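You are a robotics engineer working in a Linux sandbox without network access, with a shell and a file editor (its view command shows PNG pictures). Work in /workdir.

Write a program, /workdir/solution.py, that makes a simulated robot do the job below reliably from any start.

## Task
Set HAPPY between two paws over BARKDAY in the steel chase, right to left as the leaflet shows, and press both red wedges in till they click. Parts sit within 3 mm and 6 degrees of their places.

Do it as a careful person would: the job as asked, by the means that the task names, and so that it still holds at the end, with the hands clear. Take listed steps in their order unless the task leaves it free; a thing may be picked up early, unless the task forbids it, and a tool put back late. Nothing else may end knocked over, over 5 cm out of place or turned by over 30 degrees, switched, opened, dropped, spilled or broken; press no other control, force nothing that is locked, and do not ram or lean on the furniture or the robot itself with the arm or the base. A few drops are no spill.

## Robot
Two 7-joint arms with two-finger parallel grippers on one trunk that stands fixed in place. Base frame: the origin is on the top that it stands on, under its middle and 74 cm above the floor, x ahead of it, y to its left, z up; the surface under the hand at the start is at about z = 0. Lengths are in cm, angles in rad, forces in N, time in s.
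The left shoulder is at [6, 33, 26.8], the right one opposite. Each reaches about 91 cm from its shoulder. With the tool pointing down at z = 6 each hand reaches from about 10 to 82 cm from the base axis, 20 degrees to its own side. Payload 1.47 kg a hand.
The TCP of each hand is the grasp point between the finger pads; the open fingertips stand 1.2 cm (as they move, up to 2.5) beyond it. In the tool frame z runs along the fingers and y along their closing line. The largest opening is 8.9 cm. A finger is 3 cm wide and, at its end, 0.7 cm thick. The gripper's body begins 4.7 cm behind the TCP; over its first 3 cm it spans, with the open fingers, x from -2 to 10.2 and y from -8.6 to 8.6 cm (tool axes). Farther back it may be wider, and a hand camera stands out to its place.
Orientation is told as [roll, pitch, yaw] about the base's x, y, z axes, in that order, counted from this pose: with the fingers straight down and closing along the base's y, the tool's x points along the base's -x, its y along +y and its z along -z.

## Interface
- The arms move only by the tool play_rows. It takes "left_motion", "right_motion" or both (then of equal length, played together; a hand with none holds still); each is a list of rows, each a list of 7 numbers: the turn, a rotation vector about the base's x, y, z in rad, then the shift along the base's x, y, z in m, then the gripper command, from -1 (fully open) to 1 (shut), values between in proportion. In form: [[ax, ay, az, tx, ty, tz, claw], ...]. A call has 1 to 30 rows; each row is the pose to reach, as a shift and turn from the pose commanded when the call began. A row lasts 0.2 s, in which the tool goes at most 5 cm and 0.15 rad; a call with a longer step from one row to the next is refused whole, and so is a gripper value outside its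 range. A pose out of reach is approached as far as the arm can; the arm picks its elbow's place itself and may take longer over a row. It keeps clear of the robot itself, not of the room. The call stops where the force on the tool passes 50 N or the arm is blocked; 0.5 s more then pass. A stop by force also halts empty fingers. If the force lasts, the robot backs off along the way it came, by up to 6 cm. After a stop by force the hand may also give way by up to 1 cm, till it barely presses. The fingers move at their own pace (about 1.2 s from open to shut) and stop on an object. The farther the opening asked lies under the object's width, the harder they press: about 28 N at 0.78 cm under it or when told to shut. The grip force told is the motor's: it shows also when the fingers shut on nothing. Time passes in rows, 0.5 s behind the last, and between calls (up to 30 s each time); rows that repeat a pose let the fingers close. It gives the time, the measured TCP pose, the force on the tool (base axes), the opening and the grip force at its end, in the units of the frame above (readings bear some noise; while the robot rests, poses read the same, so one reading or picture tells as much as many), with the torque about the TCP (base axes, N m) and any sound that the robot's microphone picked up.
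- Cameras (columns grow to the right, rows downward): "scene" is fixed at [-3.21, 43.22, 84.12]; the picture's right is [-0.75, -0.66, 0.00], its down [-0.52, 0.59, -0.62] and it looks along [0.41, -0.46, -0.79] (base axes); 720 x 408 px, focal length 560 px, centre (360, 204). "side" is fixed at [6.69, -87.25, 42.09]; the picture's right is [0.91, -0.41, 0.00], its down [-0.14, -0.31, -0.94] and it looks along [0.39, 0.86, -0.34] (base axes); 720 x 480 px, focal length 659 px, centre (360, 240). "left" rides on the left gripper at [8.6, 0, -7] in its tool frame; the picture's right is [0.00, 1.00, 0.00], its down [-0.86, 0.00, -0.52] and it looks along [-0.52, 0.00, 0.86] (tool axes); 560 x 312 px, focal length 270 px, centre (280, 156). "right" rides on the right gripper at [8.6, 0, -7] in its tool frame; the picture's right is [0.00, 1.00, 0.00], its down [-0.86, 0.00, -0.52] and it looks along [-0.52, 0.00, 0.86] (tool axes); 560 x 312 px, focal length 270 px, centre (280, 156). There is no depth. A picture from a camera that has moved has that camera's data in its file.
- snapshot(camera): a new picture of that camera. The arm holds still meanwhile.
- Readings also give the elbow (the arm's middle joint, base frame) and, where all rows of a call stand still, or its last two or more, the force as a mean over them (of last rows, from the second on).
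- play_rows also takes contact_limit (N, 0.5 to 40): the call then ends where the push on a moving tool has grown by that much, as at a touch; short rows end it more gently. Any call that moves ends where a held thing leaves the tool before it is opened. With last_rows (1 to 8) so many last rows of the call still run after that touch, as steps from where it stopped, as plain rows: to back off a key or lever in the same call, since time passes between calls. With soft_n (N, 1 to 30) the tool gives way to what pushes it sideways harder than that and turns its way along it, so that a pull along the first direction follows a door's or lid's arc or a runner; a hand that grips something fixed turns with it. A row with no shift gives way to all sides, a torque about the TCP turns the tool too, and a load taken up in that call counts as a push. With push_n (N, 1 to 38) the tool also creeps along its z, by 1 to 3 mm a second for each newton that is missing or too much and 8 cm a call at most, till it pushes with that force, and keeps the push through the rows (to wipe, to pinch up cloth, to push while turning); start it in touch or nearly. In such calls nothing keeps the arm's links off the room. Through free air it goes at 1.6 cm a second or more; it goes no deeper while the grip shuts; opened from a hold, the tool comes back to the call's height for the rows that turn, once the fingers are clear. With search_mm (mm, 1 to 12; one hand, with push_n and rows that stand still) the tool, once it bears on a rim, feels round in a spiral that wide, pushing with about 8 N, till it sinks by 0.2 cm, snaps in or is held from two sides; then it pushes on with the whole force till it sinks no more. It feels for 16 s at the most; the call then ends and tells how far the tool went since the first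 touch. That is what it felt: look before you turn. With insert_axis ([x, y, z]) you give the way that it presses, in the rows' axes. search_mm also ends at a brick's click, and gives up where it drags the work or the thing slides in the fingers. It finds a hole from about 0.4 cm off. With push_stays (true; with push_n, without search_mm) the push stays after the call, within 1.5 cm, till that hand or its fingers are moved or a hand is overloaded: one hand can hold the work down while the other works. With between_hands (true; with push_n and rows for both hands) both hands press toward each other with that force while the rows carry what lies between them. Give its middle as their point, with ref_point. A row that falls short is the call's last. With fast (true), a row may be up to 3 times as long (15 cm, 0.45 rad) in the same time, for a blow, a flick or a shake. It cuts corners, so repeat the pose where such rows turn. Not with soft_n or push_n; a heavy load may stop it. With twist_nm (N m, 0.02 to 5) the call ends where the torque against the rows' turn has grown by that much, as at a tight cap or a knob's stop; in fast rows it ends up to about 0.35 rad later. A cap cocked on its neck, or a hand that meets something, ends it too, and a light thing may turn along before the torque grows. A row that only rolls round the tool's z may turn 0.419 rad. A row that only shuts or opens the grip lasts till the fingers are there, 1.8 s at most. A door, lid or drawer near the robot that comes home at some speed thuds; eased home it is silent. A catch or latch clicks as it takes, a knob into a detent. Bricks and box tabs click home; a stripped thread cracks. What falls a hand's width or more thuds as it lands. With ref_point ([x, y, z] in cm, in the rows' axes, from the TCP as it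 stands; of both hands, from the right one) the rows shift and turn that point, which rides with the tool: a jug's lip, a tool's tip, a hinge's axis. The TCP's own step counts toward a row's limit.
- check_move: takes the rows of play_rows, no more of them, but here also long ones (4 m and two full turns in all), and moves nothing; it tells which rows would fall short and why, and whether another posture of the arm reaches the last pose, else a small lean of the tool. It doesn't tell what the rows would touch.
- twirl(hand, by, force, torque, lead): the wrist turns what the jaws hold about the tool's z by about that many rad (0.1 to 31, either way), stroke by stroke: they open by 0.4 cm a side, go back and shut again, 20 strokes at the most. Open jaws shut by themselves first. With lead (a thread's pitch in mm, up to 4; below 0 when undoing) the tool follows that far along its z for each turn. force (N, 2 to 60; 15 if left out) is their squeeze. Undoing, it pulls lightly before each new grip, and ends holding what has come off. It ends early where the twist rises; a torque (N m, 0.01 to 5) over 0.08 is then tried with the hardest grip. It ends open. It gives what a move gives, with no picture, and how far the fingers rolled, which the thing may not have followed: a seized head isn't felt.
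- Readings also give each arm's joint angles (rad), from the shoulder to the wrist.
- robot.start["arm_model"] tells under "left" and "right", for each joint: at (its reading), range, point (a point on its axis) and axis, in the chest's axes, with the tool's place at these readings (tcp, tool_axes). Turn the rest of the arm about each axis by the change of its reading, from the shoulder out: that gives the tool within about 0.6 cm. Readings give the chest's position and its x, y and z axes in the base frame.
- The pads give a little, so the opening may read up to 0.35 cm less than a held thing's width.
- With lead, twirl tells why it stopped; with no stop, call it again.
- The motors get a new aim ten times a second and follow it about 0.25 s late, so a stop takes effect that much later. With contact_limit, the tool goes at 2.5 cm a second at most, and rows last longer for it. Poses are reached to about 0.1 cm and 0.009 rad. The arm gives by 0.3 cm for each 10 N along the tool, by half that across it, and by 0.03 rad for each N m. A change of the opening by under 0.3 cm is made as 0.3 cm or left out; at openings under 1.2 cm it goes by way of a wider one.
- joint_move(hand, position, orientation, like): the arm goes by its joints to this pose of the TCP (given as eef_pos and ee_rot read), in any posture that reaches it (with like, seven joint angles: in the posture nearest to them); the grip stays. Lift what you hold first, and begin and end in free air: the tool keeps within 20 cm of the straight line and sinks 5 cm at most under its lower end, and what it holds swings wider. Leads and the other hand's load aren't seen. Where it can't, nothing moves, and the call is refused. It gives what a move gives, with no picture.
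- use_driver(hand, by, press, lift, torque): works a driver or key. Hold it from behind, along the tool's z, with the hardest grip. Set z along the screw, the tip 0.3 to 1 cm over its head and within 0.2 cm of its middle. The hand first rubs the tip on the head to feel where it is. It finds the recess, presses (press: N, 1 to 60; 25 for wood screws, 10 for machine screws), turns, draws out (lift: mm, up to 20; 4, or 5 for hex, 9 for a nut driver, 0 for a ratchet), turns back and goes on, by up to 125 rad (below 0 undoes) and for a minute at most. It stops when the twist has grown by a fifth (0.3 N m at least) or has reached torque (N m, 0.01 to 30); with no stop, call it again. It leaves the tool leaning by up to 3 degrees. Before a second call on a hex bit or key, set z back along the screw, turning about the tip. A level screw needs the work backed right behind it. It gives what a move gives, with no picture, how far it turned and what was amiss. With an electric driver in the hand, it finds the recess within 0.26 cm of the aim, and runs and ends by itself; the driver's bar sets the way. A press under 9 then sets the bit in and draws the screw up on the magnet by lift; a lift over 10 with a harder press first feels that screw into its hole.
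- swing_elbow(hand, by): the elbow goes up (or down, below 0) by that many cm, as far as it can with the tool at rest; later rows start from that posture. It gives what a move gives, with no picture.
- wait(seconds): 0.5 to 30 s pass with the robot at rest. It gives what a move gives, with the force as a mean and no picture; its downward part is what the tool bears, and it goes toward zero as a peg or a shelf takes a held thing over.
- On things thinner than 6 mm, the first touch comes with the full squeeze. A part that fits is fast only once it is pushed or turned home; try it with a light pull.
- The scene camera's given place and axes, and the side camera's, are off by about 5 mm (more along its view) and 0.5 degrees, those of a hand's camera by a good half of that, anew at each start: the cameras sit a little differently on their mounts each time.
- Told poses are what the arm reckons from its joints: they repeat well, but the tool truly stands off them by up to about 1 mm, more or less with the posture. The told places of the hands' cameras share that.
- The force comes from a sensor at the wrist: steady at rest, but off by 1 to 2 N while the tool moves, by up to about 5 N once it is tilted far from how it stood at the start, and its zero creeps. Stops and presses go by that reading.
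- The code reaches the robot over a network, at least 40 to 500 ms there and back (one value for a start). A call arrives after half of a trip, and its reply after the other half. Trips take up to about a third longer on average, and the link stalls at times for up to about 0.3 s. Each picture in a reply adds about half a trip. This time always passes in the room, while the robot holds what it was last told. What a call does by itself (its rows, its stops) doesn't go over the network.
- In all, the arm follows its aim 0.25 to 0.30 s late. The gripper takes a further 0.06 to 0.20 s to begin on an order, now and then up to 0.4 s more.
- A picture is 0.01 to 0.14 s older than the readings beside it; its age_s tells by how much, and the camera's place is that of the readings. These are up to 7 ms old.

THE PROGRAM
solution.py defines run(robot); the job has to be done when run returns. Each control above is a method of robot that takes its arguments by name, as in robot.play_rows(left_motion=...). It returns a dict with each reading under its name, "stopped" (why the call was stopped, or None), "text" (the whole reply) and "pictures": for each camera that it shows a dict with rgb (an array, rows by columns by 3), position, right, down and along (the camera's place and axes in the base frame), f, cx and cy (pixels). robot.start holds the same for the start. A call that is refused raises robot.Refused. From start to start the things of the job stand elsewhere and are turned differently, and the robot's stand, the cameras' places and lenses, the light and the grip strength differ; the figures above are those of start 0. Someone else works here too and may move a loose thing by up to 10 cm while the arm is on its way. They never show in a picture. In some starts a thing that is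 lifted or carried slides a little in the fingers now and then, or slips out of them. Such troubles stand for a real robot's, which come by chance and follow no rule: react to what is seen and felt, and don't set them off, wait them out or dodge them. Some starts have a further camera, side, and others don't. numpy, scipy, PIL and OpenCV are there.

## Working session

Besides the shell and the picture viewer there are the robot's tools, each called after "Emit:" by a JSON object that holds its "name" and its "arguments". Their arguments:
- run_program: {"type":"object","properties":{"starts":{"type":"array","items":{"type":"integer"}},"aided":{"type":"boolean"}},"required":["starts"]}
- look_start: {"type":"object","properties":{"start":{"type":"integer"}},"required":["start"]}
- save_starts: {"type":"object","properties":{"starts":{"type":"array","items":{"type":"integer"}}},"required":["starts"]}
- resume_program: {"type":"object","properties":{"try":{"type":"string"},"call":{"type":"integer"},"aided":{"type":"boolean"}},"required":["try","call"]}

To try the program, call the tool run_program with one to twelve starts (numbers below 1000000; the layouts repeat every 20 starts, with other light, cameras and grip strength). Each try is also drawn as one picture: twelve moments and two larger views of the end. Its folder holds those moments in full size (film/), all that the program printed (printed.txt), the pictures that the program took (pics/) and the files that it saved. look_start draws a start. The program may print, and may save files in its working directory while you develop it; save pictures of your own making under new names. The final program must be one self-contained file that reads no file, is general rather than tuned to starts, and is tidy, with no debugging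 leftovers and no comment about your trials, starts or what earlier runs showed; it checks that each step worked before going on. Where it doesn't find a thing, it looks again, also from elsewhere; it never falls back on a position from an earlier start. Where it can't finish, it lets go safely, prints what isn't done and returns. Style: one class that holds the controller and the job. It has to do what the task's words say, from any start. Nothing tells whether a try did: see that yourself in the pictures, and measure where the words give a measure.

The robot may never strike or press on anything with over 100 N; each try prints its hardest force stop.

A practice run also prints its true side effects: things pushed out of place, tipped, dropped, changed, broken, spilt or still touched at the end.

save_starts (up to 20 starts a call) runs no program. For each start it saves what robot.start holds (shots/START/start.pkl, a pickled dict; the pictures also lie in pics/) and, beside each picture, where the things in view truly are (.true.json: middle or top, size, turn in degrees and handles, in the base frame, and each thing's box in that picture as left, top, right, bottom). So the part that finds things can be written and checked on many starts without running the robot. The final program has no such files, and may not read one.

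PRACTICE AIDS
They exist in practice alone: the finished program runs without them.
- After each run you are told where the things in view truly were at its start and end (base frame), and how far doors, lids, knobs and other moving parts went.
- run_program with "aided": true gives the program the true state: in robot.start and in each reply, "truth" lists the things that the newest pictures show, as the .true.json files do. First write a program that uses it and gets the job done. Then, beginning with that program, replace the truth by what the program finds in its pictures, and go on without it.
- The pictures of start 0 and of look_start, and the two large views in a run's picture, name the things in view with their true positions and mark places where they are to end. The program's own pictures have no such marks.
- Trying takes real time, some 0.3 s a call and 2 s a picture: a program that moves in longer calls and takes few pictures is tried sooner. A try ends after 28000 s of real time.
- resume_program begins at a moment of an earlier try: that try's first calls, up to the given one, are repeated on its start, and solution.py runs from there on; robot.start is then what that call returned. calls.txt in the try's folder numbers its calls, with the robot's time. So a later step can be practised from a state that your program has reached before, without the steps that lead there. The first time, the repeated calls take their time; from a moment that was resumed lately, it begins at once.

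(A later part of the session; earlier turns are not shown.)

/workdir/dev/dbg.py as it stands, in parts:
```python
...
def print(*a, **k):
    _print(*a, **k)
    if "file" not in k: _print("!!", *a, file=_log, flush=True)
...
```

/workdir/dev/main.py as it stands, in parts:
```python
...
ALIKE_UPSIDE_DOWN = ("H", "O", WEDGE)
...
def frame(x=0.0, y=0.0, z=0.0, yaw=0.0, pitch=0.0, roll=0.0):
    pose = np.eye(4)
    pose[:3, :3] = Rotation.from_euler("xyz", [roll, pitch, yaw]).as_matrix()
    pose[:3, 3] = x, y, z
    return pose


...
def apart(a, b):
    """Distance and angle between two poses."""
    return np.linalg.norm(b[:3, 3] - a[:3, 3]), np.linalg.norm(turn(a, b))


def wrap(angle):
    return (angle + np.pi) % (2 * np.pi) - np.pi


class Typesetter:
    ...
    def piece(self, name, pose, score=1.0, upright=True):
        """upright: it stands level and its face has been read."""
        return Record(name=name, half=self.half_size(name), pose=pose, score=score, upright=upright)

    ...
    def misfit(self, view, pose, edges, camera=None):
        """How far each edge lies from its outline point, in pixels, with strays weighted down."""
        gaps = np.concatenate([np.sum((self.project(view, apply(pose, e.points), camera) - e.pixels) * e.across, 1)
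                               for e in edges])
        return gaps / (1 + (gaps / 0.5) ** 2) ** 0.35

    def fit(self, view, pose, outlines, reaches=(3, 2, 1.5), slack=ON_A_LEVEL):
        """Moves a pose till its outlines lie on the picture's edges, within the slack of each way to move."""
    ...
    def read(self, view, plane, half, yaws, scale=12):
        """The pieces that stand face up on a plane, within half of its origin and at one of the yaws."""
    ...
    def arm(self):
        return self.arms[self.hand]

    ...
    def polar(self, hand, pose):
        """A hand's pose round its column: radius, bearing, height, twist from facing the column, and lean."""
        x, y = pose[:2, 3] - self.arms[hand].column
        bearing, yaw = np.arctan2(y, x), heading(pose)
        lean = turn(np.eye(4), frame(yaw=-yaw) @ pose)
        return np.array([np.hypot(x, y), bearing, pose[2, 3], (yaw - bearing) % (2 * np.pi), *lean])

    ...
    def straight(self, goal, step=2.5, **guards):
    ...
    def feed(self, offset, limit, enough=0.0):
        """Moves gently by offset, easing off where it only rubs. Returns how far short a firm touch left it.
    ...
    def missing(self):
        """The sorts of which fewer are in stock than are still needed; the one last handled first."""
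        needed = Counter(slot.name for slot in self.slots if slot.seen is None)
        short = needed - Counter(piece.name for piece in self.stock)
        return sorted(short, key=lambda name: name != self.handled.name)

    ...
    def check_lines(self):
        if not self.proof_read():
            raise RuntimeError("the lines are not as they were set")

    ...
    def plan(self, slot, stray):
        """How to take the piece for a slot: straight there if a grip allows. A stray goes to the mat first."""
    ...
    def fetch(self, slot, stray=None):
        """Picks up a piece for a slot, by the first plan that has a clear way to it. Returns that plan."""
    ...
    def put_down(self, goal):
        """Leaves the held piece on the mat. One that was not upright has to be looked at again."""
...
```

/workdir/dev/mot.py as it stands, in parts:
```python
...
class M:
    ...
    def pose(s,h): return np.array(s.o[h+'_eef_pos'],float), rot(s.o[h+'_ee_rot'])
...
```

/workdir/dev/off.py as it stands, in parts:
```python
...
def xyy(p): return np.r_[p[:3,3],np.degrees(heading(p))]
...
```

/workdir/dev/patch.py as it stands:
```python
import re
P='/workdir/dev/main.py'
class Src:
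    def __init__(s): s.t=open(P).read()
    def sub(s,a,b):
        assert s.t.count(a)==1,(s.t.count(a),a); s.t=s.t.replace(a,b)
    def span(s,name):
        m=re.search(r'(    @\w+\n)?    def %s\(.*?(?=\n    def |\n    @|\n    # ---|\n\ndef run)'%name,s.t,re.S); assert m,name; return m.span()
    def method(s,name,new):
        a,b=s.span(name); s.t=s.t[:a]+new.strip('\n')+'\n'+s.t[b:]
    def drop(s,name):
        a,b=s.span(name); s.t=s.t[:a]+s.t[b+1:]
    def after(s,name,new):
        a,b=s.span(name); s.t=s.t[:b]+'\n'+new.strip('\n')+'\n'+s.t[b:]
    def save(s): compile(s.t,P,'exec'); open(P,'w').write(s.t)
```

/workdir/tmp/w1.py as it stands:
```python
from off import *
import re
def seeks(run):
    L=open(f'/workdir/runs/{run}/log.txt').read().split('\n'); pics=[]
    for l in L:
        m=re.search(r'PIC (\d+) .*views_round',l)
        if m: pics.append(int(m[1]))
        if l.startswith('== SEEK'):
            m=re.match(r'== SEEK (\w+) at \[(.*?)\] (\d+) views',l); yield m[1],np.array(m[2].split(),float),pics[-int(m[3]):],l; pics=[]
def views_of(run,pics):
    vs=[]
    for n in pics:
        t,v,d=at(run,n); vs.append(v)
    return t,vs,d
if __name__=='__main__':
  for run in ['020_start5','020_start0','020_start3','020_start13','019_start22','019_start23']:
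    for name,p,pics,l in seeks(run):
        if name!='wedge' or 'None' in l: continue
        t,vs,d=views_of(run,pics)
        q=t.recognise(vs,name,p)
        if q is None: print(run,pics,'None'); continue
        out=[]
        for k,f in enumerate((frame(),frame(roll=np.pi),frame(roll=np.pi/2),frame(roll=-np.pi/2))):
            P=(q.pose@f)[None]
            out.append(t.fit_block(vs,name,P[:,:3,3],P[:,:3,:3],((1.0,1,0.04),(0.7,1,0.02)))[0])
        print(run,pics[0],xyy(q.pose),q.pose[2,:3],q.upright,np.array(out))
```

```bash
cd /workdir; sed -n '177,200p' runs/025_start18/log.txt | cut -c1-260; echo ....; sed -n '745,766p' runs/025_start7/log.txt | cut -c1-260; echo ....; sed -n '578,596p' runs/025_start14/log.txt | cut -c1-260
```

```text
== PLAN H ('left', 2) from [ 29.18 -30.18   5.28 161.28] up [0.   0.68 0.73] [67.1   2.46  0.    0.38] goal [ 25.   -19.     1.17 161.27] up [ 0. -0.  1.] [56.57  2.48  0.   -0.37]
#170 350.6 l round_up>fetch>pick [ 29.27 -29.9   10.01] [0.   0.38 1.25] F [0.2, -0.1, 0.3] op 2.88 j3 0.1 
#171 353.9 l fetch>pick>feed [ 29.29 -29.92   7.79] [0.   0.38 1.25] F [0.3, 0.3, 0.3] op 2.88 j3 0.2 
   feed left 0.0
#172 355.6 l fetch>pick>set_opening [ 29.29 -29.92   7.81] [0.   0.38 1.25] F [0.3, 0.4, 0.6] op 2.07 j3 0.2 
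#173 358.2 l fetch>pick>feed [ 29.26 -29.87   9.35] [0.   0.38 1.25] F [-0.1, 0.3, 0.2] op 2.07 j3 0.2 
   feed left 0.0
#174 359.9 l round_up>fetch>pick [ 29.31 -29.93  11.84] [0.   0.38 1.25] F [0.2, 0.3, 0.5] op 2.07 j3 0.2 
!! Setback: there is no clear way for the hand
#176 363.6 l free_hand>find_chase>view_of [34.79 -3.17 16.75] [-0.    0.31  0.83] F [0.1, 0.2, 0.3] op 2.07 j3 0.1 
#177 PIC 033 left free_hand>find_chase>view_of
   chase [0.04 0.03 0.   0.02]
#179 368.4 l put_aside>put_down>travel [ 23.82 -19.54  10.47] [ 0.   -0.37  1.43] F [0.4, 0.0, 0.0] op 2.07 j3 0.2 
#180 369.9 l free_hand>put_aside>put_down [ 23.82 -19.48   6.59] [ 0.   -0.37  1.43] F [0.3, 0.3, 0.3] op 2.07 j3 0.2 
#181 374.9 l put_aside>put_down>feed [ 23.76 -19.54   3.25] [ 0.   -0.37  1.43] F [-0.1, 0.1, 0.6] op 2.07 j3 0.1 TOUCH
   feed left 0.46
#182 376.7 l put_down>release>set_opening [ 23.76 -19.54   3.24] [ 0.   -0.37  1.43] F [-0.1, 0.0, 0.2] op 2.88 j3 0.1 
#183 378.7 l put_aside>put_down>release [ 23.79 -19.5   10.49] [ 0.   -0.37  1.43] F [0.1, -0.3, 0.4] op 2.88 j3 0.2 
#184 380.8 l get_bearings>survey>set_opening [ 23.79 -19.5   10.47] [ 0.   -0.37  1.43] F [0.0, 0.0, 0.2] op 8.88 j3 0.2 
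#186 386.5 l compose>get_bearings>survey [28.   13.05 37.97] [-0.    0.35 -0.  ] F [0.3, 0.2, 0.3] op 8.88 j3 -0.2 
#187 PIC 034 left compose>get_bearings>survey
#189 393.2 l use>park>travel [29.98 30.27 35.12] [0.   0.1  2.37] F [0.0, 0.2, 0.1] op 8.88 j3 -0.0 
#190 396.2 l use>park>travel [30.74 36.71 34.01] [ 0.   -0.   -2.99] F [0.0, 0.2, 0.2] op 8.88 j3 0.1 
#191 397.9 l use>park>reset_posture [30.7  36.78 33.96] [ 0.    0.   -2.99] F [-0.1, 0.0, 0.4] op 8.88 j3 -0.2 
....
#694 1412.0 l compose>round_up>fetch [ 27.11 -13.44  10.53] [0.   0.81 1.  ] F [1.2, 1.0, -0.2] op 2.93 j3 -1.9 
== PLAN D ('left', 1) from [ 26.09 -14.94   1.26 -32.83] up [ 0. -1.  0.] [51.    2.14 -0.    0.8 ] goal [ 23.   -11.     1.43 -67.21] up [-0.   -0.24  0.97] [47.21  1.63  0.   -0.53]
#695 1413.8 l round_up>fetch>pick [ 27.03 -13.42   5.15] [0.   0.81 1.  ] F [1.3, 0.7, -0.6] op 2.93 j3 -2.0 
#696 1417.0 l fetch>pick>feed [ 27.01 -13.45   2.97] [0.   0.81 1.  ] F [0.9, 1.5, 0.0] op 2.88 j3 -2.1 
   feed left 0.0
#697 1418.4 l fetch>pick>set_opening [ 27.02 -13.46   2.97] [0.   0.81 1.  ] F [1.1, 1.0, 0.0] op 2.09 j3 -2.1 
#698 1421.0 l fetch>pick>feed [ 27.01 -13.46   4.41] [0.  0.8 1. ] F [1.0, 0.8, -0.5] op 2.09 j3 -2.1 
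   feed left 0.0
#699 1423.2 l round_up>fetch>pick [ 27.03 -13.45  10.47] [0.   0.81 1.  ] F [1.1, 0.7, -0.3] op 2.09 j3 -1.9 
#700 CHECK put_down>travel>way_to 20 left hand would fall short: row 12, 13, 14, 15, 16, 17, 18, 19, 20 (row 12: joint 1 at its end (1 is at the shoulder); short by 0.5 cm and 0.105 rad; another posture of the arm reaches the last pose)
#701 CHECK put_down>travel>way_to 20 left hand would fall short: row 8, 9, 10, 11, 12, 13, 14, 15, 16, 17, 18, 19, 20 (row 8: joint 1 at its end (1 is at the shoulder); short by 0.1 cm and 0.07 rad; another posture of the arm reaches the last pose)
#702 CHECK put_down>travel>way_to 20 left hand would fall short: row 8, 9, 10, 11, 14, 15, 16, 17, 18, 19, 20 (row 8: joint 1 at its end (1 is at the shoulder); short by 0.3 cm and 0.052 rad; another posture of the arm reaches the last pose)
#703 CHECK put_down>travel>way_to 20 left hand would fall short: row 15, 16, 17, 18, 19, 20 (row 15: joint 1 at its end (1 is at the shoulder); short by 0.8 cm and 0.035 rad; another posture of the arm reaches the last pose)
#704 CHECK put_down>travel>way_to 21 left hand would fall short: row 16, 17, 18, 19, 20, 21 (row 16: joint 1 at its end (1 is at the shoulder); short by 1.2 cm and 0.035 rad; another posture of the arm reaches the last pose)
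!! Setback: there is no clear way for the hand
#706 1427.5 l free_hand>find_chase>view_of [28.72  4.77 16.7 ] [0.   0.3  1.04] F [1.4, 0.8, -0.6] op 2.09 j3 -0.8 
#707 PIC 117 left free_hand>find_chase>view_of
   chase [0.03 0.   0.   0.02]
#709 1432.5 l put_aside>put_down>travel [26.88  9.47 10.5 ] [-0.   -0.53  0.44] F [0.9, 0.5, 0.0] op 2.09 j3 -0.3 
#710 1433.9 l free_hand>put_aside>put_down [26.88  9.46  7.03] [-0.   -0.53  0.44] F [0.9, 0.7, 0.0] op 2.09 j3 -0.3 
#711 1438.7 l put_aside>put_down>feed [26.83  9.47  3.49] [-0.   -0.53  0.44] F [0.9, 0.5, 0.3] op 2.09 j3 -0.3 TOUCH
   feed left 0.34
....
#526 PIC 093 right hunt>views_round>view_of
#528 990.3 r hunt>views_round>view_of [ 27.87 -13.34  10.85] [-0.    0.31 -2.46] F [0.8, 1.1, 1.0] op 8.87 j3 0.2 
#529 PIC 094 right hunt>views_round>view_of
#531 994.7 r hunt>views_round>view_of [32.7  -8.34 12.53] [ 0.   -0.35 -1.66] F [-0.8, 0.1, 0.6] op 8.87 j3 0.2 
#532 PIC 095 right hunt>views_round>view_of
#534 999.3 r hunt>views_round>view_of [31.38 -9.48 12.46] [-0.   -0.35 -0.06] F [0.2, 1.4, 1.0] op 8.87 j3 0.1 
#535 PIC 096 right hunt>views_round>view_of
== SEEK D at [32.57 -9.54  1.11] 5 views -> ('D', 0.78, array([  32.61,  -10.97,    1.77, -175.36]), 'up', array([0.02, 0.5 , 0.86]), False)
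#537 1009.6 r compose>round_up>fetch [32.21 -9.62 11.01] [ 0.4  -0.09 -2.3 ] F [-0.7, 0.8, 1.1] op 3.32 j3 0.5 
#538 1012.3 r compose>round_up>fetch [32.55 -9.76 10.51] [ 0.53 -0.   -3.05] F [-1.3, -0.1, 0.9] op 3.32 j3 0.5 
== PLAN D ('right', 4) from [  32.61  -10.97    1.77 -175.36] up [0.02 0.5  0.86] [35.25  2.51  0.53  0.  ] goal [  22.     11.      1.16 -175.01] up [-0. -0.  1.] [46.78  2.01 -0.    0.02]
#539 1013.9 r round_up>fetch>pick [32.52 -9.72  6.06] [ 0.53 -0.   -3.05] F [-1.4, 0.0, 0.9] op 3.32 j3 0.5 
#540 1017.0 r fetch>pick>feed [32.5  -9.67  4.16] [ 0.53 -0.   -3.06] F [-1.3, 0.0, 2.3] op 3.32 j3 0.4 TOUCH
#541 1018.1 r fetch>pick>feed [32.5  -9.67  4.16] [ 0.53 -0.   -3.05] F [-1.1, 0.0, 2.1] op 3.32 j3 0.4 
#542 1019.4 r fetch>pick>feed [32.5  -9.63  4.15] [ 0.53 -0.   -3.05] F [-1.5, 0.2, 2.3] op 3.32 j3 0.4 TOUCH
   feed left 0.27
!! Setback: the fingers met something over the D
#543 1021.3 r compose>free_hand>rise [32.47 -9.65 10.45] [ 0.53 -0.   -3.05] F [-1.3, 0.0, 0.9] op 3.32 j3 0.5 
#544 1023.0 r get_bearings>survey>set_opening [32.48 -9.64 10.44] [ 0.53 -0.   -3.05] F [-1.3, 0.0, 1.0] op 8.87 j3 0.5 
```

```bash
cd /workdir; cp dev/main.py dev/main_v4c.py; cat > tmp/p8.py <<'E'
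from patch import Src
s=Src()
s.sub('''                if apart(piece.pose, pose)[0] < 0.7:
                    return piece
''','''                if apart(piece.pose, pose)[0] < 0.7:
                    return self.right_way_up(view, piece)
''')
s.sub('''    def recognise(self, views, name, point):
''','''    def right_way_up(self, view, piece):
        """The piece, turned round if its outline fits closer so: the bar of an H lies a little above its middle."""
        if piece.name in ALIKE_UPSIDE_DOWN:
            fits = [self.fit(view, piece.pose @ frame(yaw=yaw), [self.faces[piece.name].outline]) for yaw in (0, np.pi)]
            piece.pose = min(fits, key=lambda fit: np.mean(self.misfit(view, *fit) ** 2))[0]
        return piece

    def recognise(self, views, name, point):
''')
s.sub('''        self.straight(frame(z=2.2) @ piece.pose @ plan.grip, step=1.5)
        if self.feed([0, 0, -2.2], 5) > 0.15:
''','''        pose = piece.pose @ plan.grip
        along_pads = np.array([0, 0, 1]) - pose[2, 1] * pose[:3, 1]
        self.straight(frame(*2.2 * along_pads) @ pose, step=1.5)
        if self.feed(-2.2 * along_pads, 5) > 0.15:
''')
s.sub('''        for rounds in range(8):
            names = self.missing()
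            if not names:
                if rounds and self.handled.name:
                    self.check_lines()
                return
''','''        for _ in range(8):
            names = self.missing()
            if not names:
                return
''')
s.sub('''                self.put_down(self.fetch(slot, piece).goal)
        raise RuntimeError("a piece will not stand face up")
''','''                self.put_down(self.fetch(slot, piece).goal)
            if self.handled.name not in self.missing():
                self.check_lines()
        raise RuntimeError("a piece will not stand face up")
''')
s.sub('''        twist = self.polar(self.hand, self.arm.aim)[3]
        sides = sorted((np.pi / 2, -np.pi / 2), key=lambda k: abs(self.polar(self.hand, pose @ frame(yaw=k))[3] - twist))
''','''        def twist(pose):
            return self.polar(self.hand, pose)[3]

        sides = sorted((np.pi / 2, -np.pi / 2), key=lambda k: abs(twist(pose @ frame(yaw=k)) - twist(self.arm.aim)))
''')
s.save()
E
export PYTHONPATH=dev:tmp:$PYTHONPATH; python tmp/p8.py; awk 'length>120{print FILENAME": "FNR": "length}' dev/main.py
python - <<'E'
import ast,re
src=open('dev/main.py').read(); tree=ast.parse(src)
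names=[]
for n in ast.walk(tree):
    if isinstance(n,ast.FunctionDef): names.append(n.name)
for n in tree.body:
    if isinstance(n,ast.Assign):
        names+= [x.id for t in n.targets for x in ast.walk(t) if isinstance(x,ast.Name)]
    if isinstance(n,(ast.Import,ast.ImportFrom)): names+=[a.asname or a.name for a in n.names]
print('unused',[n for n in names if len(re.findall(r'\b'+n+r'\b',src))<2])
attrs=set(re.findall(r'self\.(\w+) =',src)); print('attrs once',[a for a in attrs if len(re.findall(r'\.'+a+r'\b',src))<2])
for f in ast.walk(tree):
    if isinstance(f,ast.FunctionDef):
        st={x.id for x in ast.walk(f) if isinstance(x,ast.Name) and isinstance(x.ctx,ast.Store)}|{a.arg for a in f.args.args}
        ld={x.id for x in ast.walk(f) if isinstance(x,ast.Name) and isinstance(x.ctx,ast.Load)}
        u=st-ld-{'_'}
        if u: print(f.name,u)
for k in ('"tone"','"speck"','"steel"','"light"','"wood"','"mat"','.score','.told','.layer','.window','.polygons'): print(k,src.count(k))
E
cat > tmp/h3.py <<'E'
from w1 import *
for run in ['025_start8','025_start18']:
    for name,p,pics,l in seeks(run):
        if name!='H' or 'True' not in l: continue
        t,vs,d=views_of(run,pics); q=t.recognise(vs,name,p)
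        tr=[x for x in d['truth'] if 'letter h' in x['name']]
        print(run,l[-110:],'->',xyy(q.pose),tr)
E
python tmp/h3.py | cut -c1-500
```

```text
unused ['wrap', '__init__']
attrs once []
setting_grip {'self'}
"tone" 2
"speck" 2
"steel" 2
"light" 2
"wood" 3
"mat" 3
.score 5
.told 2
.layer 11
.window 4
.polygons 7
025_start8   0.13  2.  ] 5 views -> ('H', 0.91, array([ 33.15,  -6.26,   2.87, 115.63]), 'up', array([0., 0., 1.]), True) -> [ 33.09  -6.29   2.87 -64.34] [{'name': 'letter h type', 'centre': [33.0, -6.4, 2.9], 'size': [2.1, 2.5, 2.3], 'yaw': -65.0, 'tilt': 0, 'foot_top_z': [1.7, 4.0]}]
025_start18 -18.   2.] 5 views -> ('H', 0.89, array([ 24.  , -18.03,   1.17, 172.04]), 'up', array([-0.,  0.,  1.]), True) -> [ 24.   -18.06   1.17  -7.86] [{'name': 'letter h type', 'centre': [24.0, -17.9, 1.2], 'size': [2.1, 2.5, 2.3], 'yaw': -8.0, 'tilt': 0, 'foot_top_z': [0.0, 2.3]}]
```

```bash
cd /workdir; cat > tmp/p9.py <<'E'
from patch import Src
s=Src()
s.sub('''def wrap(angle):
    return (angle + np.pi) % (2 * np.pi) - np.pi


''','')
s.sub('''    def setting_grip(self, piece, flip):
''','''    @staticmethod
    def setting_grip(piece, flip):
''')
s.save()
E
export PYTHONPATH=dev:tmp:$PYTHONPATH; python tmp/p9.py; cp dev/main.py solution.py; python -m py_compile solution.py && echo ok; awk 'length>120' solution.py; grep -n 'open(\|pickle\|truth\|import ' solution.py; grep -n '#' solution.py | grep -v -- '-----' | cut -c1-150; md5sum solution.py
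```

```text
ok
8:import re
9:from collections import Counter
10:from contextlib import suppress
11:from itertools import islice, product
12:from types import SimpleNamespace as Record
14:import cv2
15:import numpy as np
16:from scipy.ndimage import gaussian_filter
17:from scipy.optimize import least_squares
18:from scipy.spatial.transform import Rotation
23:# Width of each sort, and the outline of its mirrored face in hundredths of a cm.
53:BEVEL = (0.26, 0.7)  # width and height of the cuts at the foot of a wedge
67:FINGER = ((0, 0.72), (0.6, 1.0), (1.0, 1.35), (2.5, 1.5), (4, 2.2), (6, 3.1))  # thickness by height over the tip
69:STIFFNESS = 18.0  # N per cm
70:GRIP_ABOVE_FOOT = 1.22  # keeps the fingertips just over the chase when a piece stands in it
71:PLAY = 0.8  # by which the fingers stand wider than the piece that they take or leave
73:PRESS_LIMIT = 42.0  # N
74:NEAREST = 23.0  # to its column that an upright hand can work at any height
76:DEPTHS = ((0.3, 0), (-0.3, -0.5))  # of the fingertips under a piece's middle: firm holds, then shallow ones
77:LEANS = (0, 0.2, -0.2, 0.38, -0.38, 0.52, -0.52, 0.8)  # above 0 the camera goes up
78:REST_SWING = -0.22  # of the third joint: turns a resting arm's shoulder out of the other hand's way
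79:PATIENCE = 9  # setbacks in a row without a gain
81:# How far a fit may move a pose, in the order of the arguments of frame().
85:# Rounds of the search for a stray piece, as fit_block() takes them.
89:# The map of the table, in cells of 1 cm: its middle and half its size.
404:        # A wedge is red all over, so it may show with the wall that faces the camera.
563:        # The body fits nearly as well on any of its sides: the ink, or else a closer fit, tells which it is.
1056:        # Faces that look alike upside down stand the way that the others in their case do.
1382:            # It fills all the room that is left, so it is brought up to the line before it goes down.
10fcc4b2262eabc0b594734e68b6d8da  solution.py
```

Emit:
{"name": "run_program", "arguments": {"starts": [92,83,84,86,87,93,99,80,81,88,95,98]}}

```text
start 92: the program ran to its end; ended at 1070 s after 543 calls; force stops 0; side effects: none; picture: runs/026_start92/film.png
truly, at the start (base frame, cm): steel type chase middle [20.4, -15.9, 0.9], turned -85.0 degrees; paw print type middle [20.1, 9.5, 3.6], turned -94.0 degrees; letter h type middle [24.2, -47.7, 3.6], turned -90.0 degrees; letter a type middle [19.8, 5.3, 3.6], turned -94.0 degrees; letter p type middle [14.4, 14.1, 3.6], turned -94.0 degrees; letter p type middle [24.3, -35.1, 3.6], turned -90.0 degrees; letter y type middle [21.0, 22.0, 3.6], turned -94.0 degrees; paw print type middle [18.4, -30.9, 3.6], turned -90.0 degrees; letter b type middle [20.4, 13.7, 3.6], turned -94.0 degrees; letter a type middle [13.8, 5.7, 3.6], turned -94.0 degrees; letter r type middle [18.3, -39.3, 3.6], turned -90.0 degrees; letter k type middle [15.0, 22.5, 3.6], turned -94.0 degrees; letter d type middle [24.4, -30.9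, 3.6], turned -90.0 degrees; letter a type middle [24.3, -43.5, 3.6], turned -90.0 degrees; letter y type middle [18.3, -43.5, 3.6], turned -90.0 degrees; red locking wedge middle [14.1, 9.9, 3.5], turned -94.0 degrees
truly, at the end (base frame, cm): steel type chase middle [20.4, -16.0, 0.9], turned -85.0 degrees; paw print type middle [23.4, -22.7, 1.9], turned -85.0 degrees; letter h type middle [23.2, -20.6, 1.9], turned -85.0 degrees; letter a type middle [23.0, -18.4, 1.9], turned -85.0 degrees; letter p type middle [22.8, -16.4, 1.9], turned -85.0 degrees; letter p type middle [22.6, -14.5, 1.9], turned -85.0 degrees; letter y type middle [22.4, -12.5, 1.9], turned -85.0 degrees; paw print type middle [22.2, -10.3, 1.9], turned -85.0 degrees; letter b type middle [18.6, -23.3, 1.9], turned -85.0 degrees; letter a type middle [18.4, -21.3, 1.9], turned -85.0 degrees; letter r type middle [18.2, -19.1, 1.9], turned -85.0 degrees; letter k type middle [18.0, -17.0, 1.9], turned -85.0 degrees; letter d type middle [17.9, -14.9, 1.9], turned -85.0 degrees; letter a type middle [17.7, -12.8, 1.9], turned -85.0 degrees; letter y type middle [17.5, -10.6, 1.9], turned -85.0 degrees; red locking wedge middle [22.1, -8.3, 1.8], turned -85.0 degrees

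start 83: the program ran to its end; ended at 1442 s after 752 calls; force stops 0; side effects: none; picture: runs/026_start83/film.png
truly, at the start (base frame, cm): steel type chase middle [26.9, -3.4, 0.9], turned -90.0 degrees; paw print type middle [26.2, 19.5, 3.6], turned -127.0 degrees; letter h type middle [25.2, -41.4, 3.6], turned -106.0 degrees; letter a type middle [23.7, 16.2, 3.6], turned -127.0 degrees; letter p type middle [23.9, 26.5, 3.6], turned -127.0 degrees; letter p type middle [28.6, -29.3, 3.6], turned -106.0 degrees; letter y type middle [33.7, 29.7, 3.6], turned -127.0 degrees; paw print type middle [24.0, -23.6, 3.6], turned -106.0 degrees; letter b type middle [28.7, 22.9, 3.6], turned -127.0 degrees; letter a type middle [18.9, 19.7, 3.6], turned -127.0 degrees; letter r type middle [21.7, -31.7, 3.6], turned -106.0 degrees; letter k type middle [28.9, 33.2, 3.6], turned -127.0 degrees; letter d type middle [29.7, -25.3, 3.6], turned -106.0 degrees; letter a type middle [26.4, -37.4, 3.6], turned -106.0 degrees; letter y type middle [20.6, -35.8, 3.6], turned -106.0 degrees; red locking wedge middle [21.4, 23.1, 3.5], turned -127.0 degrees
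truly, at the end (base frame, cm): steel type chase middle [26.9, -3.5, 0.9], turned -90.0 degrees; paw print type middle [29.4, -10.5, 1.9], turned -90.0 degrees; letter h type middle [29.3, -8.3, 1.9], turned -90.0 degrees; letter a type middle [29.4, -6.2, 1.9], turned -90.0 degrees; letter p type middle [29.3, -4.1, 1.9], turned -90.0 degrees; letter p type middle [29.3, -2.2, 1.9], turned -90.0 degrees; letter y type middle [29.3, -0.2, 1.9], turned -90.0 degrees; paw print type middle [29.3, 2.0, 1.9], turned -90.0 degrees; letter b type middle [24.5, -10.6, 1.9], turned -90.0 degrees; letter a type middle [24.5, -8.5, 1.9], turned -90.0 degrees; letter r type middle [24.6, -6.4, 1.9], turned -90.0 degrees; letter k type middle [24.6, -4.3, 1.9], turned -90.0 degrees; letter d type middle [24.6, -2.2, 1.9], turned -90.0 degrees; letter a type middle [24.6, 0.0, 1.9], turned -90.0 degrees; letter y type middle [24.6, 2.1, 1.9], turned -90.0 degrees; red locking wedge middle [29.4, 4.0, 1.8], turned -90.0 degrees
Setback: stopped in row 7 (left hand): the held thing left the tool; the commanded pose is now the measured one
Setback: stopped in row 9 (left hand): the held thing left the tool; the commanded pose is now the measured one

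start 84: the program ran to its end; ended at 1100 s after 551 calls; force stops 0; side effects: none; picture: runs/026_start84/film.png
truly, at the start (base frame, cm): steel type chase middle [22.6, -14.7, 0.9], turned 93.0 degrees; paw print type middle [24.5, 10.2, 3.6], turned -72.0 degrees; letter h type middle [29.5, -50.6, 3.6], turned -94.0 degrees; letter a type middle [25.8, 6.2, 3.6], turned -72.0 degrees; letter p type middle [17.4, 12.3, 3.6], turned -72.0 degrees; letter p type middle [30.4, -38.1, 3.6], turned -94.0 degrees; letter y type middle [20.5, 22.1, 3.6], turned -72.0 degrees; paw print type middle [24.7, -33.5, 3.6], turned -94.0 degrees; letter b type middle [23.1, 14.2, 3.6], turned -72.0 degrees; letter a type middle [20.1, 4.3, 3.6], turned -72.0 degrees; letter r type middle [24.1, -41.8, 3.6], turned -94.0 degrees; letter k type middle [14.8, 20.2, 3.6], turned -72.0 degrees; letter d type middle [30.7, -33.9, 3.6], turned -94.0 degrees; letter a type middle [29.8, -46.4, 3.6], turned -94.0 degrees; letter y type middle [23.8, -46.0, 3.6], turned -94.0 degrees; red locking wedge middle [18.8, 8.3, 3.5], turned -72.0 degrees
truly, at the end (base frame, cm): steel type chase middle [22.6, -14.7, 0.9], turned 93.0 degrees; paw print type middle [19.9, -7.8, 1.9], turned 93.0 degrees; letter h type middle [20.0, -10.0, 1.9], turned 93.0 degrees; letter a type middle [20.1, -12.2, 1.9], turned 93.0 degrees; letter p type middle [20.2, -14.2, 1.9], turned 93.0 degrees; letter p type middle [20.3, -16.1, 1.9], turned 93.0 degrees; letter y type middle [20.4, -18.1, 1.9], turned 93.0 degrees; paw print type middle [20.5, -20.3, 1.9], turned 93.0 degrees; letter b type middle [24.7, -7.4, 1.9], turned 93.0 degrees; letter a type middle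 [24.8, -9.5, 1.9], turned 93.0 degrees; letter r type middle [24.9, -11.6, 1.9], turned 93.0 degrees; letter k type middle [25.0, -13.7, 1.9], turned 93.0 degrees; letter d type middle [25.1, -15.9, 1.9], turned 93.0 degrees; letter a type middle [25.2, -18.0, 1.9], turned 93.0 degrees; letter y type middle [25.3, -20.1, 1.9], turned 93.0 degrees; red locking wedge middle [20.6, -22.3, 1.8], turned 93.0 degrees

start 86: the program ran to its end; ended at 923 s after 468 calls; force stops 0; side effects: none; picture: runs/026_start86/film.png
truly, at the start (base frame, cm): steel type chase middle [28.3, -9.4, 0.9], turned 158.0 degrees; paw print type middle [28.0, 12.6, 3.6], turned -98.0 degrees; letter h type middle [27.4, -42.8, 3.6], turned -115.0 degrees; letter a type middle [27.4, 8.4, 3.6], turned -98.0 degrees; letter p type middle [22.6, 17.5, 3.6], turned -98.0 degrees; letter p type middle [32.7, -31.4, 3.6], turned -115.0 degrees; letter y type middle [29.7, 25.1, 3.6], turned -98.0 degrees; paw print type middle [29.1, -25.1, 3.6], turned -115.0 degrees; letter b type middle [28.5, 16.8, 3.6], turned -98.0 degrees; letter a type middle [21.5, 9.2, 3.6], turned -98.0 degrees; letter r type middle [25.5, -32.7, 3.6], turned -115.0 degrees; letter k type middle [23.7, 25.9, 3.6], turned -98.0 degrees; letter d type middle [34.5, -27.6, 3.6], turned -115.0 degrees; letter a type middle [29.2, -39.0, 3.6], turned -115.0 degrees; letter y type middle [23.8, -36.5, 3.6], turned -115.0 degrees; red locking wedge middle [22.0, 13.4, 3.5], turned -98.0 degrees
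truly, at the end (base frame, cm): steel type chase middle [28.3, -9.4, 0.9], turned 158.0 degrees; paw print type middle [20.9, -9.0, 1.9], turned 158.0 degrees; letter h type middle [22.9, -9.8, 1.9], turned 158.0 degrees; letter a type middle [24.9, -10.7, 1.9], turned 158.0 degrees; letter p type middle [26.8, -11.4, 1.9], turned 158.0 degrees; letter p type middle [28.6, -12.1, 1.9], turned 158.0 degrees; letter y type middle [30.5, -12.9, 1.9], turned 158.0 degrees; paw print type middle [32.5, -13.7, 1.9], turned 158.0 degrees; letter b type middle [22.5, -4.5, 1.9], turned 158.0 degrees; letter a type middle [24.5, -5.3, 1.9], turned 158.0 degrees; letter r type middle [26.4, -6.1, 1.9], turned 158.0 degrees; letter k type middle [28.4, -6.9, 1.9], turned 158.0 degrees; letter d type middle [30.4, -7.7, 1.9], turned 158.0 degrees; letter a type middle [32.4, -8.5, 1.9], turned 158.0 degrees; letter y type middle [34.4, -9.3, 1.9], turned 158.0 degrees; red locking wedge middle [34.4, -14.4, 1.8], turned 158.0 degrees

start 87: the program ran to its end; ended at 995 s after 578 calls; force stops 0; side effects: none; picture: runs/026_start87/film.png
truly, at the start (base frame, cm): steel type chase middle [25.5, -0.6, 0.9], turned 149.0 degrees; paw print type middle [22.9, 19.4, 3.6], turned -104.0 degrees; letter h type middle [24.2, -36.0, 3.6], turned -104.0 degrees; letter a type middle [21.9, 15.4, 3.6], turned -104.0 degrees; letter p type middle [18.2, 25.0, 3.6], turned -104.0 degrees; letter p type middle [27.2, -23.7, 3.6], turned -104.0 degrees; letter y type middle [26.1, 31.6, 3.6], turned -104.0 degrees; paw print type middle [22.3, -18.2, 3.6], turned -104.0 degrees; letter b type middle [24.0, 23.5, 3.6], turned -104.0 degrees; letter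 a type middle [16.1, 16.9, 3.6], turned -104.0 degrees; letter r type middle [20.4, -26.4, 3.6], turned -104.0 degrees; letter k type middle [20.3, 33.1, 3.6], turned -104.0 degrees; letter d type middle [28.2, -19.7, 3.6], turned -104.0 degrees; letter a type middle [25.2, -31.9, 3.6], turned -104.0 degrees; letter y type middle [19.4, -30.5, 3.6], turned -104.0 degrees; red locking wedge middle [17.1, 20.9, 3.5], turned -104.0 degrees
truly, at the end (base frame, cm): steel type chase middle [25.5, -0.6, 0.9], turned 149.0 degrees; paw print type middle [18.2, 1.0, 1.9], turned 149.0 degrees; letter h type middle [20.1, -0.2, 1.9], turned 149.0 degrees; letter a type middle [22.0, -1.3, 1.9], turned 149.0 degrees; letter p type middle [23.7, -2.3, 1.9], turned 149.0 degrees; letter p type middle [25.4, -3.3, 1.9], turned 149.0 degrees; letter y type middle [27.1, -4.3, 1.9], turned 149.0 degrees; paw print type middle [29.0, -5.5, 1.9], turned 149.0 degrees; letter b type middle [20.5, 5.1, 1.9], turned 149.0 degrees; letter a type middle [22.4, 4.1, 1.9], turned 149.0 degrees; letter r type middle [24.2, 3.0, 1.9], turned 149.0 degrees; letter k type middle [26.0, 1.9, 1.9], turned 149.0 degrees; letter d type middle [27.8, 0.8, 1.9], turned 149.0 degrees; letter a type middle [29.7, -0.3, 1.9], turned 149.0 degrees; letter y type middle [31.5, -1.4, 1.9], turned 149.0 degrees; red locking wedge middle [30.7, -6.5, 1.8], turned 149.0 degrees

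start 93: the program ran to its end; ended at 795 s after 456 calls; force stops 0; side effects: none; picture: runs/026_start93/film.png
truly, at the start (base frame, cm): steel type chase middle [27.8, -20.3, 0.9], turned -81.0 degrees; paw print type middle [25.0, 6.4, 3.6], turned -56.0 degrees; letter h type middle [31.4, -55.4, 3.6], turned -72.0 degrees; letter a type middle [27.4, 3.0, 3.6], turned -56.0 degrees; letter p type middle [17.7, 6.5, 3.6], turned -56.0 degrees; letter p type middle [27.5, -43.4, 3.6], turned -72.0 degrees; letter y type middle [17.9, 16.8, 3.6], turned -56.0 degrees; paw print type middle [20.5, -41.2, 3.6], turned -72.0 degrees; letter b type middle [22.6, 9.9, 3.6], turned -56.0 degrees; letter a type middle [22.5, -0.4, 3.6], turned -56.0 degrees; letter r type middle [23.1, -49.2, 3.6], turned -72.0 degrees; letter k type middle [12.9, 13.4, 3.6], turned -56.0 degrees; letter d type middle [26.2, -39.4, 3.6], turned -72.0 degrees; letter a type middle [30.1, -51.4, 3.6], turned -72.0 degrees; letter y type middle [24.4, -53.2, 3.6], turned -72.0 degrees; red locking wedge middle [20.1, 3.0, 3.5], turned -56.0 degrees
truly, at the end (base frame, cm): steel type chase middle [27.8, -20.3, 0.9], turned -81.0 degrees; paw print type middle [31.3, -26.8, 1.9], turned -81.0 degrees; letter h type middle [31.0, -24.7, 1.9], turned -81.0 degrees; letter a type middle [30.7, -22.5, 1.9], turned -81.0 degrees; letter p type middle [30.3, -20.5, 1.9], turned -81.0 degrees; letter p type middle [30.0, -18.6, 1.9], turned -81.0 degrees; letter y type middle [29.7, -16.7, 1.9], turned -81.0 degrees; paw print type middle [29.4, -14.5, 1.9], turned -81.0 degrees; letter b type middle [26.6, -27.8, 1.9], turned -81.0 degrees; letter a type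 middle [26.3, -25.7, 1.9], turned -81.0 degrees; letter r type middle [25.9, -23.6, 1.9], turned -81.0 degrees; letter k type middle [25.6, -21.5, 1.9], turned -81.0 degrees; letter d type middle [25.3, -19.4, 1.9], turned -81.0 degrees; letter a type middle [25.0, -17.3, 1.9], turned -81.0 degrees; letter y type middle [24.6, -15.2, 1.9], turned -81.0 degrees; red locking wedge middle [29.0, -12.5, 1.8], turned -81.0 degrees

start 99: the program ran to its end; ended at 765 s after 446 calls; force stops 0; side effects: none; picture: runs/026_start99/film.png
truly, at the start (base frame, cm): steel type chase middle [35.7, -5.5, 0.9], turned 174.0 degrees; paw print type middle [35.6, 21.5, 3.6], turned -64.0 degrees; letter h type middle [36.1, -37.6, 3.6], turned -103.0 degrees; letter a type middle [37.4, 17.7, 3.6], turned -64.0 degrees; letter p type middle [28.3, 22.7, 3.6], turned -64.0 degrees; letter p type middle [39.0, -25.3, 3.6], turned -103.0 degrees; letter y type middle [30.1, 32.9, 3.6], turned -64.0 degrees; paw print type middle [34.1, -19.9, 3.6], turned -103.0 degrees; letter b type middle [33.7, 25.3, 3.6], turned -64.0 degrees; letter a type middle [32.0, 15.1, 3.6], turned -64.0 degrees; letter r type middle [32.2, -28.1, 3.6], turned -103.0 degrees; letter k type middle [24.7, 30.3, 3.6], turned -64.0 degrees; letter d type middle [39.9, -21.2, 3.6], turned -103.0 degrees; letter a type middle [37.1, -33.5, 3.6], turned -103.0 degrees; letter y type middle [31.2, -32.1, 3.6], turned -103.0 degrees; red locking wedge middle [30.2, 18.9, 3.5], turned -64.0 degrees
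truly, at the end (base frame, cm): steel type chase middle [35.6, -5.5, 0.9], turned 174.0 degrees; paw print type middle [28.4, -7.2, 1.9], turned 174.0 degrees; letter h type middle [30.6, -7.3, 1.9], turned 174.0 degrees; letter a type middle [32.7, -7.6, 1.9], turned 174.0 degrees; letter p type middle [34.8, -7.8, 1.9], turned 174.0 degrees; letter p type middle [36.7, -8.0, 1.9], turned 174.0 degrees; letter y type middle [38.6, -8.2, 1.9], turned 174.0 degrees; paw print type middle [40.8, -8.5, 1.9], turned 174.0 degrees; letter b type middle [28.7, -2.3, 1.9], turned 174.0 degrees; letter a type middle [30.8, -2.6, 1.9], turned 174.0 degrees; letter r type middle [32.9, -2.8, 1.9], turned 174.0 degrees; letter k type middle [35.0, -3.0, 1.9], turned 174.0 degrees; letter d type middle [37.1, -3.3, 1.9], turned 174.0 degrees; letter a type middle [39.3, -3.5, 1.9], turned 174.0 degrees; letter y type middle [41.4, -3.7, 1.9], turned 174.0 degrees; red locking wedge middle [42.8, -8.7, 1.8], turned 174.0 degrees

start 80: the program ran to its end; ended at 780 s after 442 calls; force stops 0; side effects: none; picture: runs/026_start80/film.png
truly, at the start (base frame, cm): steel type chase middle [37.1, -5.5, 0.9], turned 79.0 degrees; paw print type middle [36.2, 15.2, 3.6], turned -92.0 degrees; letter h type middle [43.0, -39.8, 3.6], turned -69.0 degrees; letter a type middle [36.0, 11.0, 3.6], turned -92.0 degrees; letter p type middle [30.3, 19.7, 3.6], turned -92.0 degrees; letter p type middle [38.4, -28.0, 3.6], turned -69.0 degrees; letter y type middle [36.7, 27.8, 3.6], turned -92.0 degrees; paw print type middle [31.3, -26.3, 3.6], turned -69.0 degrees; letter b type middle [36.3, 19.4, 3.6], turned -92.0 degrees; letter a type middle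 [30.0, 11.3, 3.6], turned -92.0 degrees; letter r type middle [34.4, -34.1, 3.6], turned -69.0 degrees; letter k type middle [30.7, 28.1, 3.6], turned -92.0 degrees; letter d type middle [36.9, -24.1, 3.6], turned -69.0 degrees; letter a type middle [41.5, -35.8, 3.6], turned -69.0 degrees; letter y type middle [35.9, -38.0, 3.6], turned -69.0 degrees; red locking wedge middle [30.2, 15.5, 3.5], turned -92.0 degrees
truly, at the end (base frame, cm): steel type chase middle [37.1, -5.5, 0.9], turned 79.0 degrees; paw print type middle [36.1, 1.8, 1.9], turned 79.0 degrees; letter h type middle [35.6, -0.3, 1.9], turned 79.0 degrees; letter a type middle [35.2, -2.4, 1.9], turned 79.0 degrees; letter p type middle [34.8, -4.4, 1.9], turned 79.0 degrees; letter p type middle [34.5, -6.3, 1.9], turned 79.0 degrees; letter y type middle [34.2, -8.3, 1.9], turned 79.0 degrees; paw print type middle [33.7, -10.4, 1.9], turned 79.0 degrees; letter b type middle [40.8, 1.1, 1.9], turned 79.0 degrees; letter a type middle [40.4, -0.9, 1.9], turned 80.0 degrees; letter r type middle [40.0, -3.0, 1.9], turned 80.0 degrees; letter k type middle [39.6, -5.1, 1.9], turned 80.0 degrees; letter d type middle [39.2, -7.2, 1.9], turned 80.0 degrees; letter a type middle [38.8, -9.3, 1.9], turned 80.0 degrees; letter y type middle [38.4, -11.4, 1.9], turned 80.0 degrees; red locking wedge middle [33.4, -12.4, 1.8], turned 79.0 degrees

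start 81: the program ran to its end; ended at 795 s after 424 calls; force stops 0; side effects: none; picture: runs/026_start81/film.png
truly, at the start (base frame, cm): steel type chase middle [34.9, 2.2, 0.9], turned -18.0 degrees; paw print type middle [38.3, 26.1, 3.6], turned -74.0 degrees; letter h type middle [41.7, -31.0, 3.6], turned -68.0 degrees; letter a type middle [39.5, 22.0, 3.6], turned -74.0 degrees; letter p type middle [31.4, 28.5, 3.6], turned -74.0 degrees; letter p type middle [37.0, -19.3, 3.6], turned -68.0 degrees; letter y type middle [34.9, 38.2, 3.6], turned -74.0 degrees; paw print type middle [29.8, -17.7, 3.6], turned -68.0 degrees; letter b type middle [37.2, 30.1, 3.6], turned -74.0 degrees; letter a type middle [33.7, 20.4, 3.6], turned -74.0 degrees; letter r type middle [33.0, -25.5, 3.6], turned -68.0 degrees; letter k type middle [29.1, 36.5, 3.6], turned -74.0 degrees; letter d type middle [35.4, -15.4, 3.6], turned -68.0 degrees; letter a type middle [40.2, -27.1, 3.6], turned -68.0 degrees; letter y type middle [34.6, -29.4, 3.6], turned -68.0 degrees; red locking wedge middle [32.6, 24.4, 3.5], turned -74.0 degrees
truly, at the end (base frame, cm): steel type chase middle [34.9, 2.2, 0.9], turned -18.0 degrees; paw print type middle [42.3, 2.3, 1.9], turned -18.0 degrees; letter h type middle [40.3, 3.0, 1.9], turned -18.0 degrees; letter a type middle [38.2, 3.7, 1.9], turned -18.0 degrees; letter p type middle [36.3, 4.3, 1.9], turned -18.0 degrees; letter p type middle [34.4, 4.8, 1.9], turned -18.0 degrees; letter y type middle [32.5, 5.4, 1.9], turned -18.0 degrees; paw print type middle [30.4, 6.1, 1.9], turned -18.0 degrees; letter b type middle [41.1, -2.3, 1.9], turned -18.0 degrees; letter a type middle [39.0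, -1.6, 1.9], turned -18.0 degrees; letter r type middle [37.0, -1.0, 1.9], turned -18.0 degrees; letter k type middle [35.0, -0.3, 1.9], turned -18.0 degrees; letter d type middle [33.0, 0.3, 1.9], turned -18.0 degrees; letter a type middle [31.0, 0.9, 1.9], turned -18.0 degrees; letter y type middle [28.9, 1.6, 1.9], turned -18.0 degrees; red locking wedge middle [28.5, 6.7, 1.8], turned -18.0 degrees

start 88: the program ran to its end; ended at 855 s after 483 calls; force stops 0; side effects: none; picture: runs/026_start88/film.png
truly, at the start (base frame, cm): steel type chase middle [31.2, -3.7, 0.9], turned -68.0 degrees; paw print type middle [29.3, 17.8, 3.6], turned -116.0 degrees; letter h type middle [34.4, -39.4, 3.6], turned -79.0 degrees; letter a type middle [27.5, 14.0, 3.6], turned -116.0 degrees; letter p type middle [25.8, 24.2, 3.6], turned -116.0 degrees; letter p type middle [32.1, -27.0, 3.6], turned -79.0 degrees; letter y type middle [34.9, 29.1, 3.6], turned -116.0 degrees; paw print type middle [25.4, -24.0, 3.6], turned -79.0 degrees; letter b type middle [31.2, 21.5, 3.6], turned -116.0 degrees; letter a type middle [22.1, 16.6, 3.6], turned -116.0 degrees; letter r type middle [27.0, -32.3, 3.6], turned -79.0 degrees; letter k type middle [29.5, 31.7, 3.6], turned -116.0 degrees; letter d type middle [31.3, -22.9, 3.6], turned -79.0 degrees; letter a type middle [33.6, -35.3, 3.6], turned -79.0 degrees; letter y type middle [27.7, -36.4, 3.6], turned -79.0 degrees; red locking wedge middle [23.9, 20.4, 3.5], turned -116.0 degrees
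truly, at the end (base frame, cm): steel type chase middle [31.2, -3.7, 0.9], turned -68.0 degrees; paw print type middle [36.1, -9.3, 1.9], turned -68.0 degrees; letter h type middle [35.3, -7.3, 1.9], turned -68.0 degrees; letter a type middle [34.4, -5.3, 1.9], turned -68.0 degrees; letter p type middle [33.7, -3.4, 1.9], turned -68.0 degrees; letter p type middle [33.0, -1.6, 1.9], turned -68.0 degrees; letter y type middle [32.2, 0.2, 1.9], turned -68.0 degrees; paw print type middle [31.4, 2.2, 1.9], turned -68.0 degrees; letter b type middle [31.8, -11.3, 1.9], turned -68.0 degrees; letter a type middle [30.9, -9.3, 1.9], turned -68.0 degrees; letter r type middle [30.2, -7.4, 1.9], turned -68.0 degrees; letter k type middle [29.4, -5.4, 1.9], turned -68.0 degrees; letter d type middle [28.5, -3.5, 1.9], turned -68.0 degrees; letter a type middle [27.7, -1.5, 1.9], turned -68.0 degrees; letter y type middle [26.9, 0.5, 1.9], turned -68.0 degrees; red locking wedge middle [30.6, 4.1, 1.8], turned -68.0 degrees

start 95: the program ran to its end; ended at 760 s after 411 calls; force stops 0; side effects: none; picture: runs/026_start95/film.png
truly, at the start (base frame, cm): steel type chase middle [34.9, -9.7, 0.9], turned -155.0 degrees; paw print type middle [35.2, 9.2, 3.6], turned -117.0 degrees; letter h type middle [35.7, -43.9, 3.6], turned -93.0 degrees; letter a type middle [33.3, 5.4, 3.6], turned -117.0 degrees; letter p type middle [31.8, 15.7, 3.6], turned -117.0 degrees; letter p type middle [36.4, -31.4, 3.6], turned -93.0 degrees; letter y type middle [40.9, 20.4, 3.6], turned -117.0 degrees; paw print type middle [30.6, -26.9, 3.6], turned -93.0 degrees; letter b type middle [37.1, 12.9, 3.6], turned -117.0 degrees; letter a type middle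 [28.0, 8.2, 3.6], turned -117.0 degrees; letter r type middle [30.2, -35.2, 3.6], turned -93.0 degrees; letter k type middle [35.6, 23.1, 3.6], turned -117.0 degrees; letter d type middle [36.6, -27.2, 3.6], turned -93.0 degrees; letter a type middle [36.0, -39.7, 3.6], turned -93.0 degrees; letter y type middle [30.0, -39.4, 3.6], turned -93.0 degrees; red locking wedge middle [29.9, 11.9, 3.5], turned -117.0 degrees
truly, at the end (base frame, cm): steel type chase middle [34.8, -9.7, 0.9], turned -156.0 degrees; paw print type middle [29.4, -14.8, 1.9], turned -156.0 degrees; letter h type middle [31.4, -13.9, 1.9], turned -156.0 degrees; letter a type middle [33.4, -13.0, 1.9], turned -156.0 degrees; letter p type middle [35.2, -12.1, 1.9], turned -156.0 degrees; letter p type middle [37.0, -11.4, 1.9], turned -156.0 degrees; letter y type middle [38.8, -10.6, 1.9], turned -156.0 degrees; paw print type middle [40.8, -9.6, 1.9], turned -156.0 degrees; letter b type middle [27.3, -10.5, 1.9], turned -156.0 degrees; letter a type middle [29.2, -9.6, 1.9], turned -155.0 degrees; letter r type middle [31.1, -8.8, 1.9], turned -155.0 degrees; letter k type middle [33.1, -7.9, 1.9], turned -155.0 degrees; letter d type middle [35.0, -7.0, 1.9], turned -155.0 degrees; letter a type middle [36.9, -6.1, 1.9], turned -155.0 degrees; letter y type middle [38.9, -5.2, 1.9], turned -155.0 degrees; red locking wedge middle [42.6, -8.8, 1.8], turned -155.0 degrees

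start 98: the program ran to its end; ended at 786 s after 454 calls; force stops 0; side effects: none; picture: runs/026_start98/film.png
truly, at the start (base frame, cm): steel type chase middle [30.6, -7.7, 0.9], turned 138.0 degrees; paw print type middle [33.9, 11.9, 3.6], turned -89.0 degrees; letter h type middle [30.3, -45.9, 3.6], turned -109.0 degrees; letter a type middle [34.0, 7.7, 3.6], turned -89.0 degrees; letter p type middle [27.8, 16.1, 3.6], turned -89.0 degrees; letter p type middle [34.4, -33.9, 3.6], turned -109.0 degrees; letter y type middle [33.7, 24.5, 3.6], turned -89.0 degrees; paw print type middle [30.1, -28.0, 3.6], turned -109.0 degrees; letter b type middle [33.8, 16.1, 3.6], turned -89.0 degrees; letter a type middle [28.0, 7.7, 3.6], turned -89.0 degrees; letter r type middle [27.4, -36.0, 3.6], turned -109.0 degrees; letter k type middle [27.7, 24.5, 3.6], turned -89.0 degrees; letter d type middle [35.8, -30.0, 3.6], turned -109.0 degrees; letter a type middle [31.7, -41.9, 3.6], turned -109.0 degrees; letter y type middle [26.0, -39.9, 3.6], turned -109.0 degrees; red locking wedge middle [27.9, 11.9, 3.5], turned -89.0 degrees
truly, at the end (base frame, cm): steel type chase middle [30.6, -7.7, 0.9], turned 138.0 degrees; paw print type middle [23.8, -4.7, 1.9], turned 138.0 degrees; letter h type middle [25.4, -6.2, 1.9], turned 138.0 degrees; letter a type middle [27.0, -7.6, 1.9], turned 138.0 degrees; letter p type middle [28.5, -9.0, 1.9], turned 138.0 degrees; letter p type middle [29.9, -10.3, 1.9], turned 138.0 degrees; letter y type middle [31.4, -11.7, 1.9], turned 138.0 degrees; paw print type middle [33.1, -13.1, 1.9], turned 138.0 degrees; letter b type middle [26.9, -1.1, 1.9], turned 138.0 degrees; letter a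 type middle [28.5, -2.5, 1.9], turned 138.0 degrees; letter r type middle [30.1, -3.9, 1.9], turned 137.0 degrees; letter k type middle [31.6, -5.3, 1.9], turned 137.0 degrees; letter d type middle [33.2, -6.8, 1.9], turned 137.0 degrees; letter a type middle [34.8, -8.2, 1.9], turned 137.0 degrees; letter y type middle [36.3, -9.7, 1.9], turned 137.0 degrees; red locking wedge middle [34.5, -14.5, 1.8], turned 138.0 degrees
```

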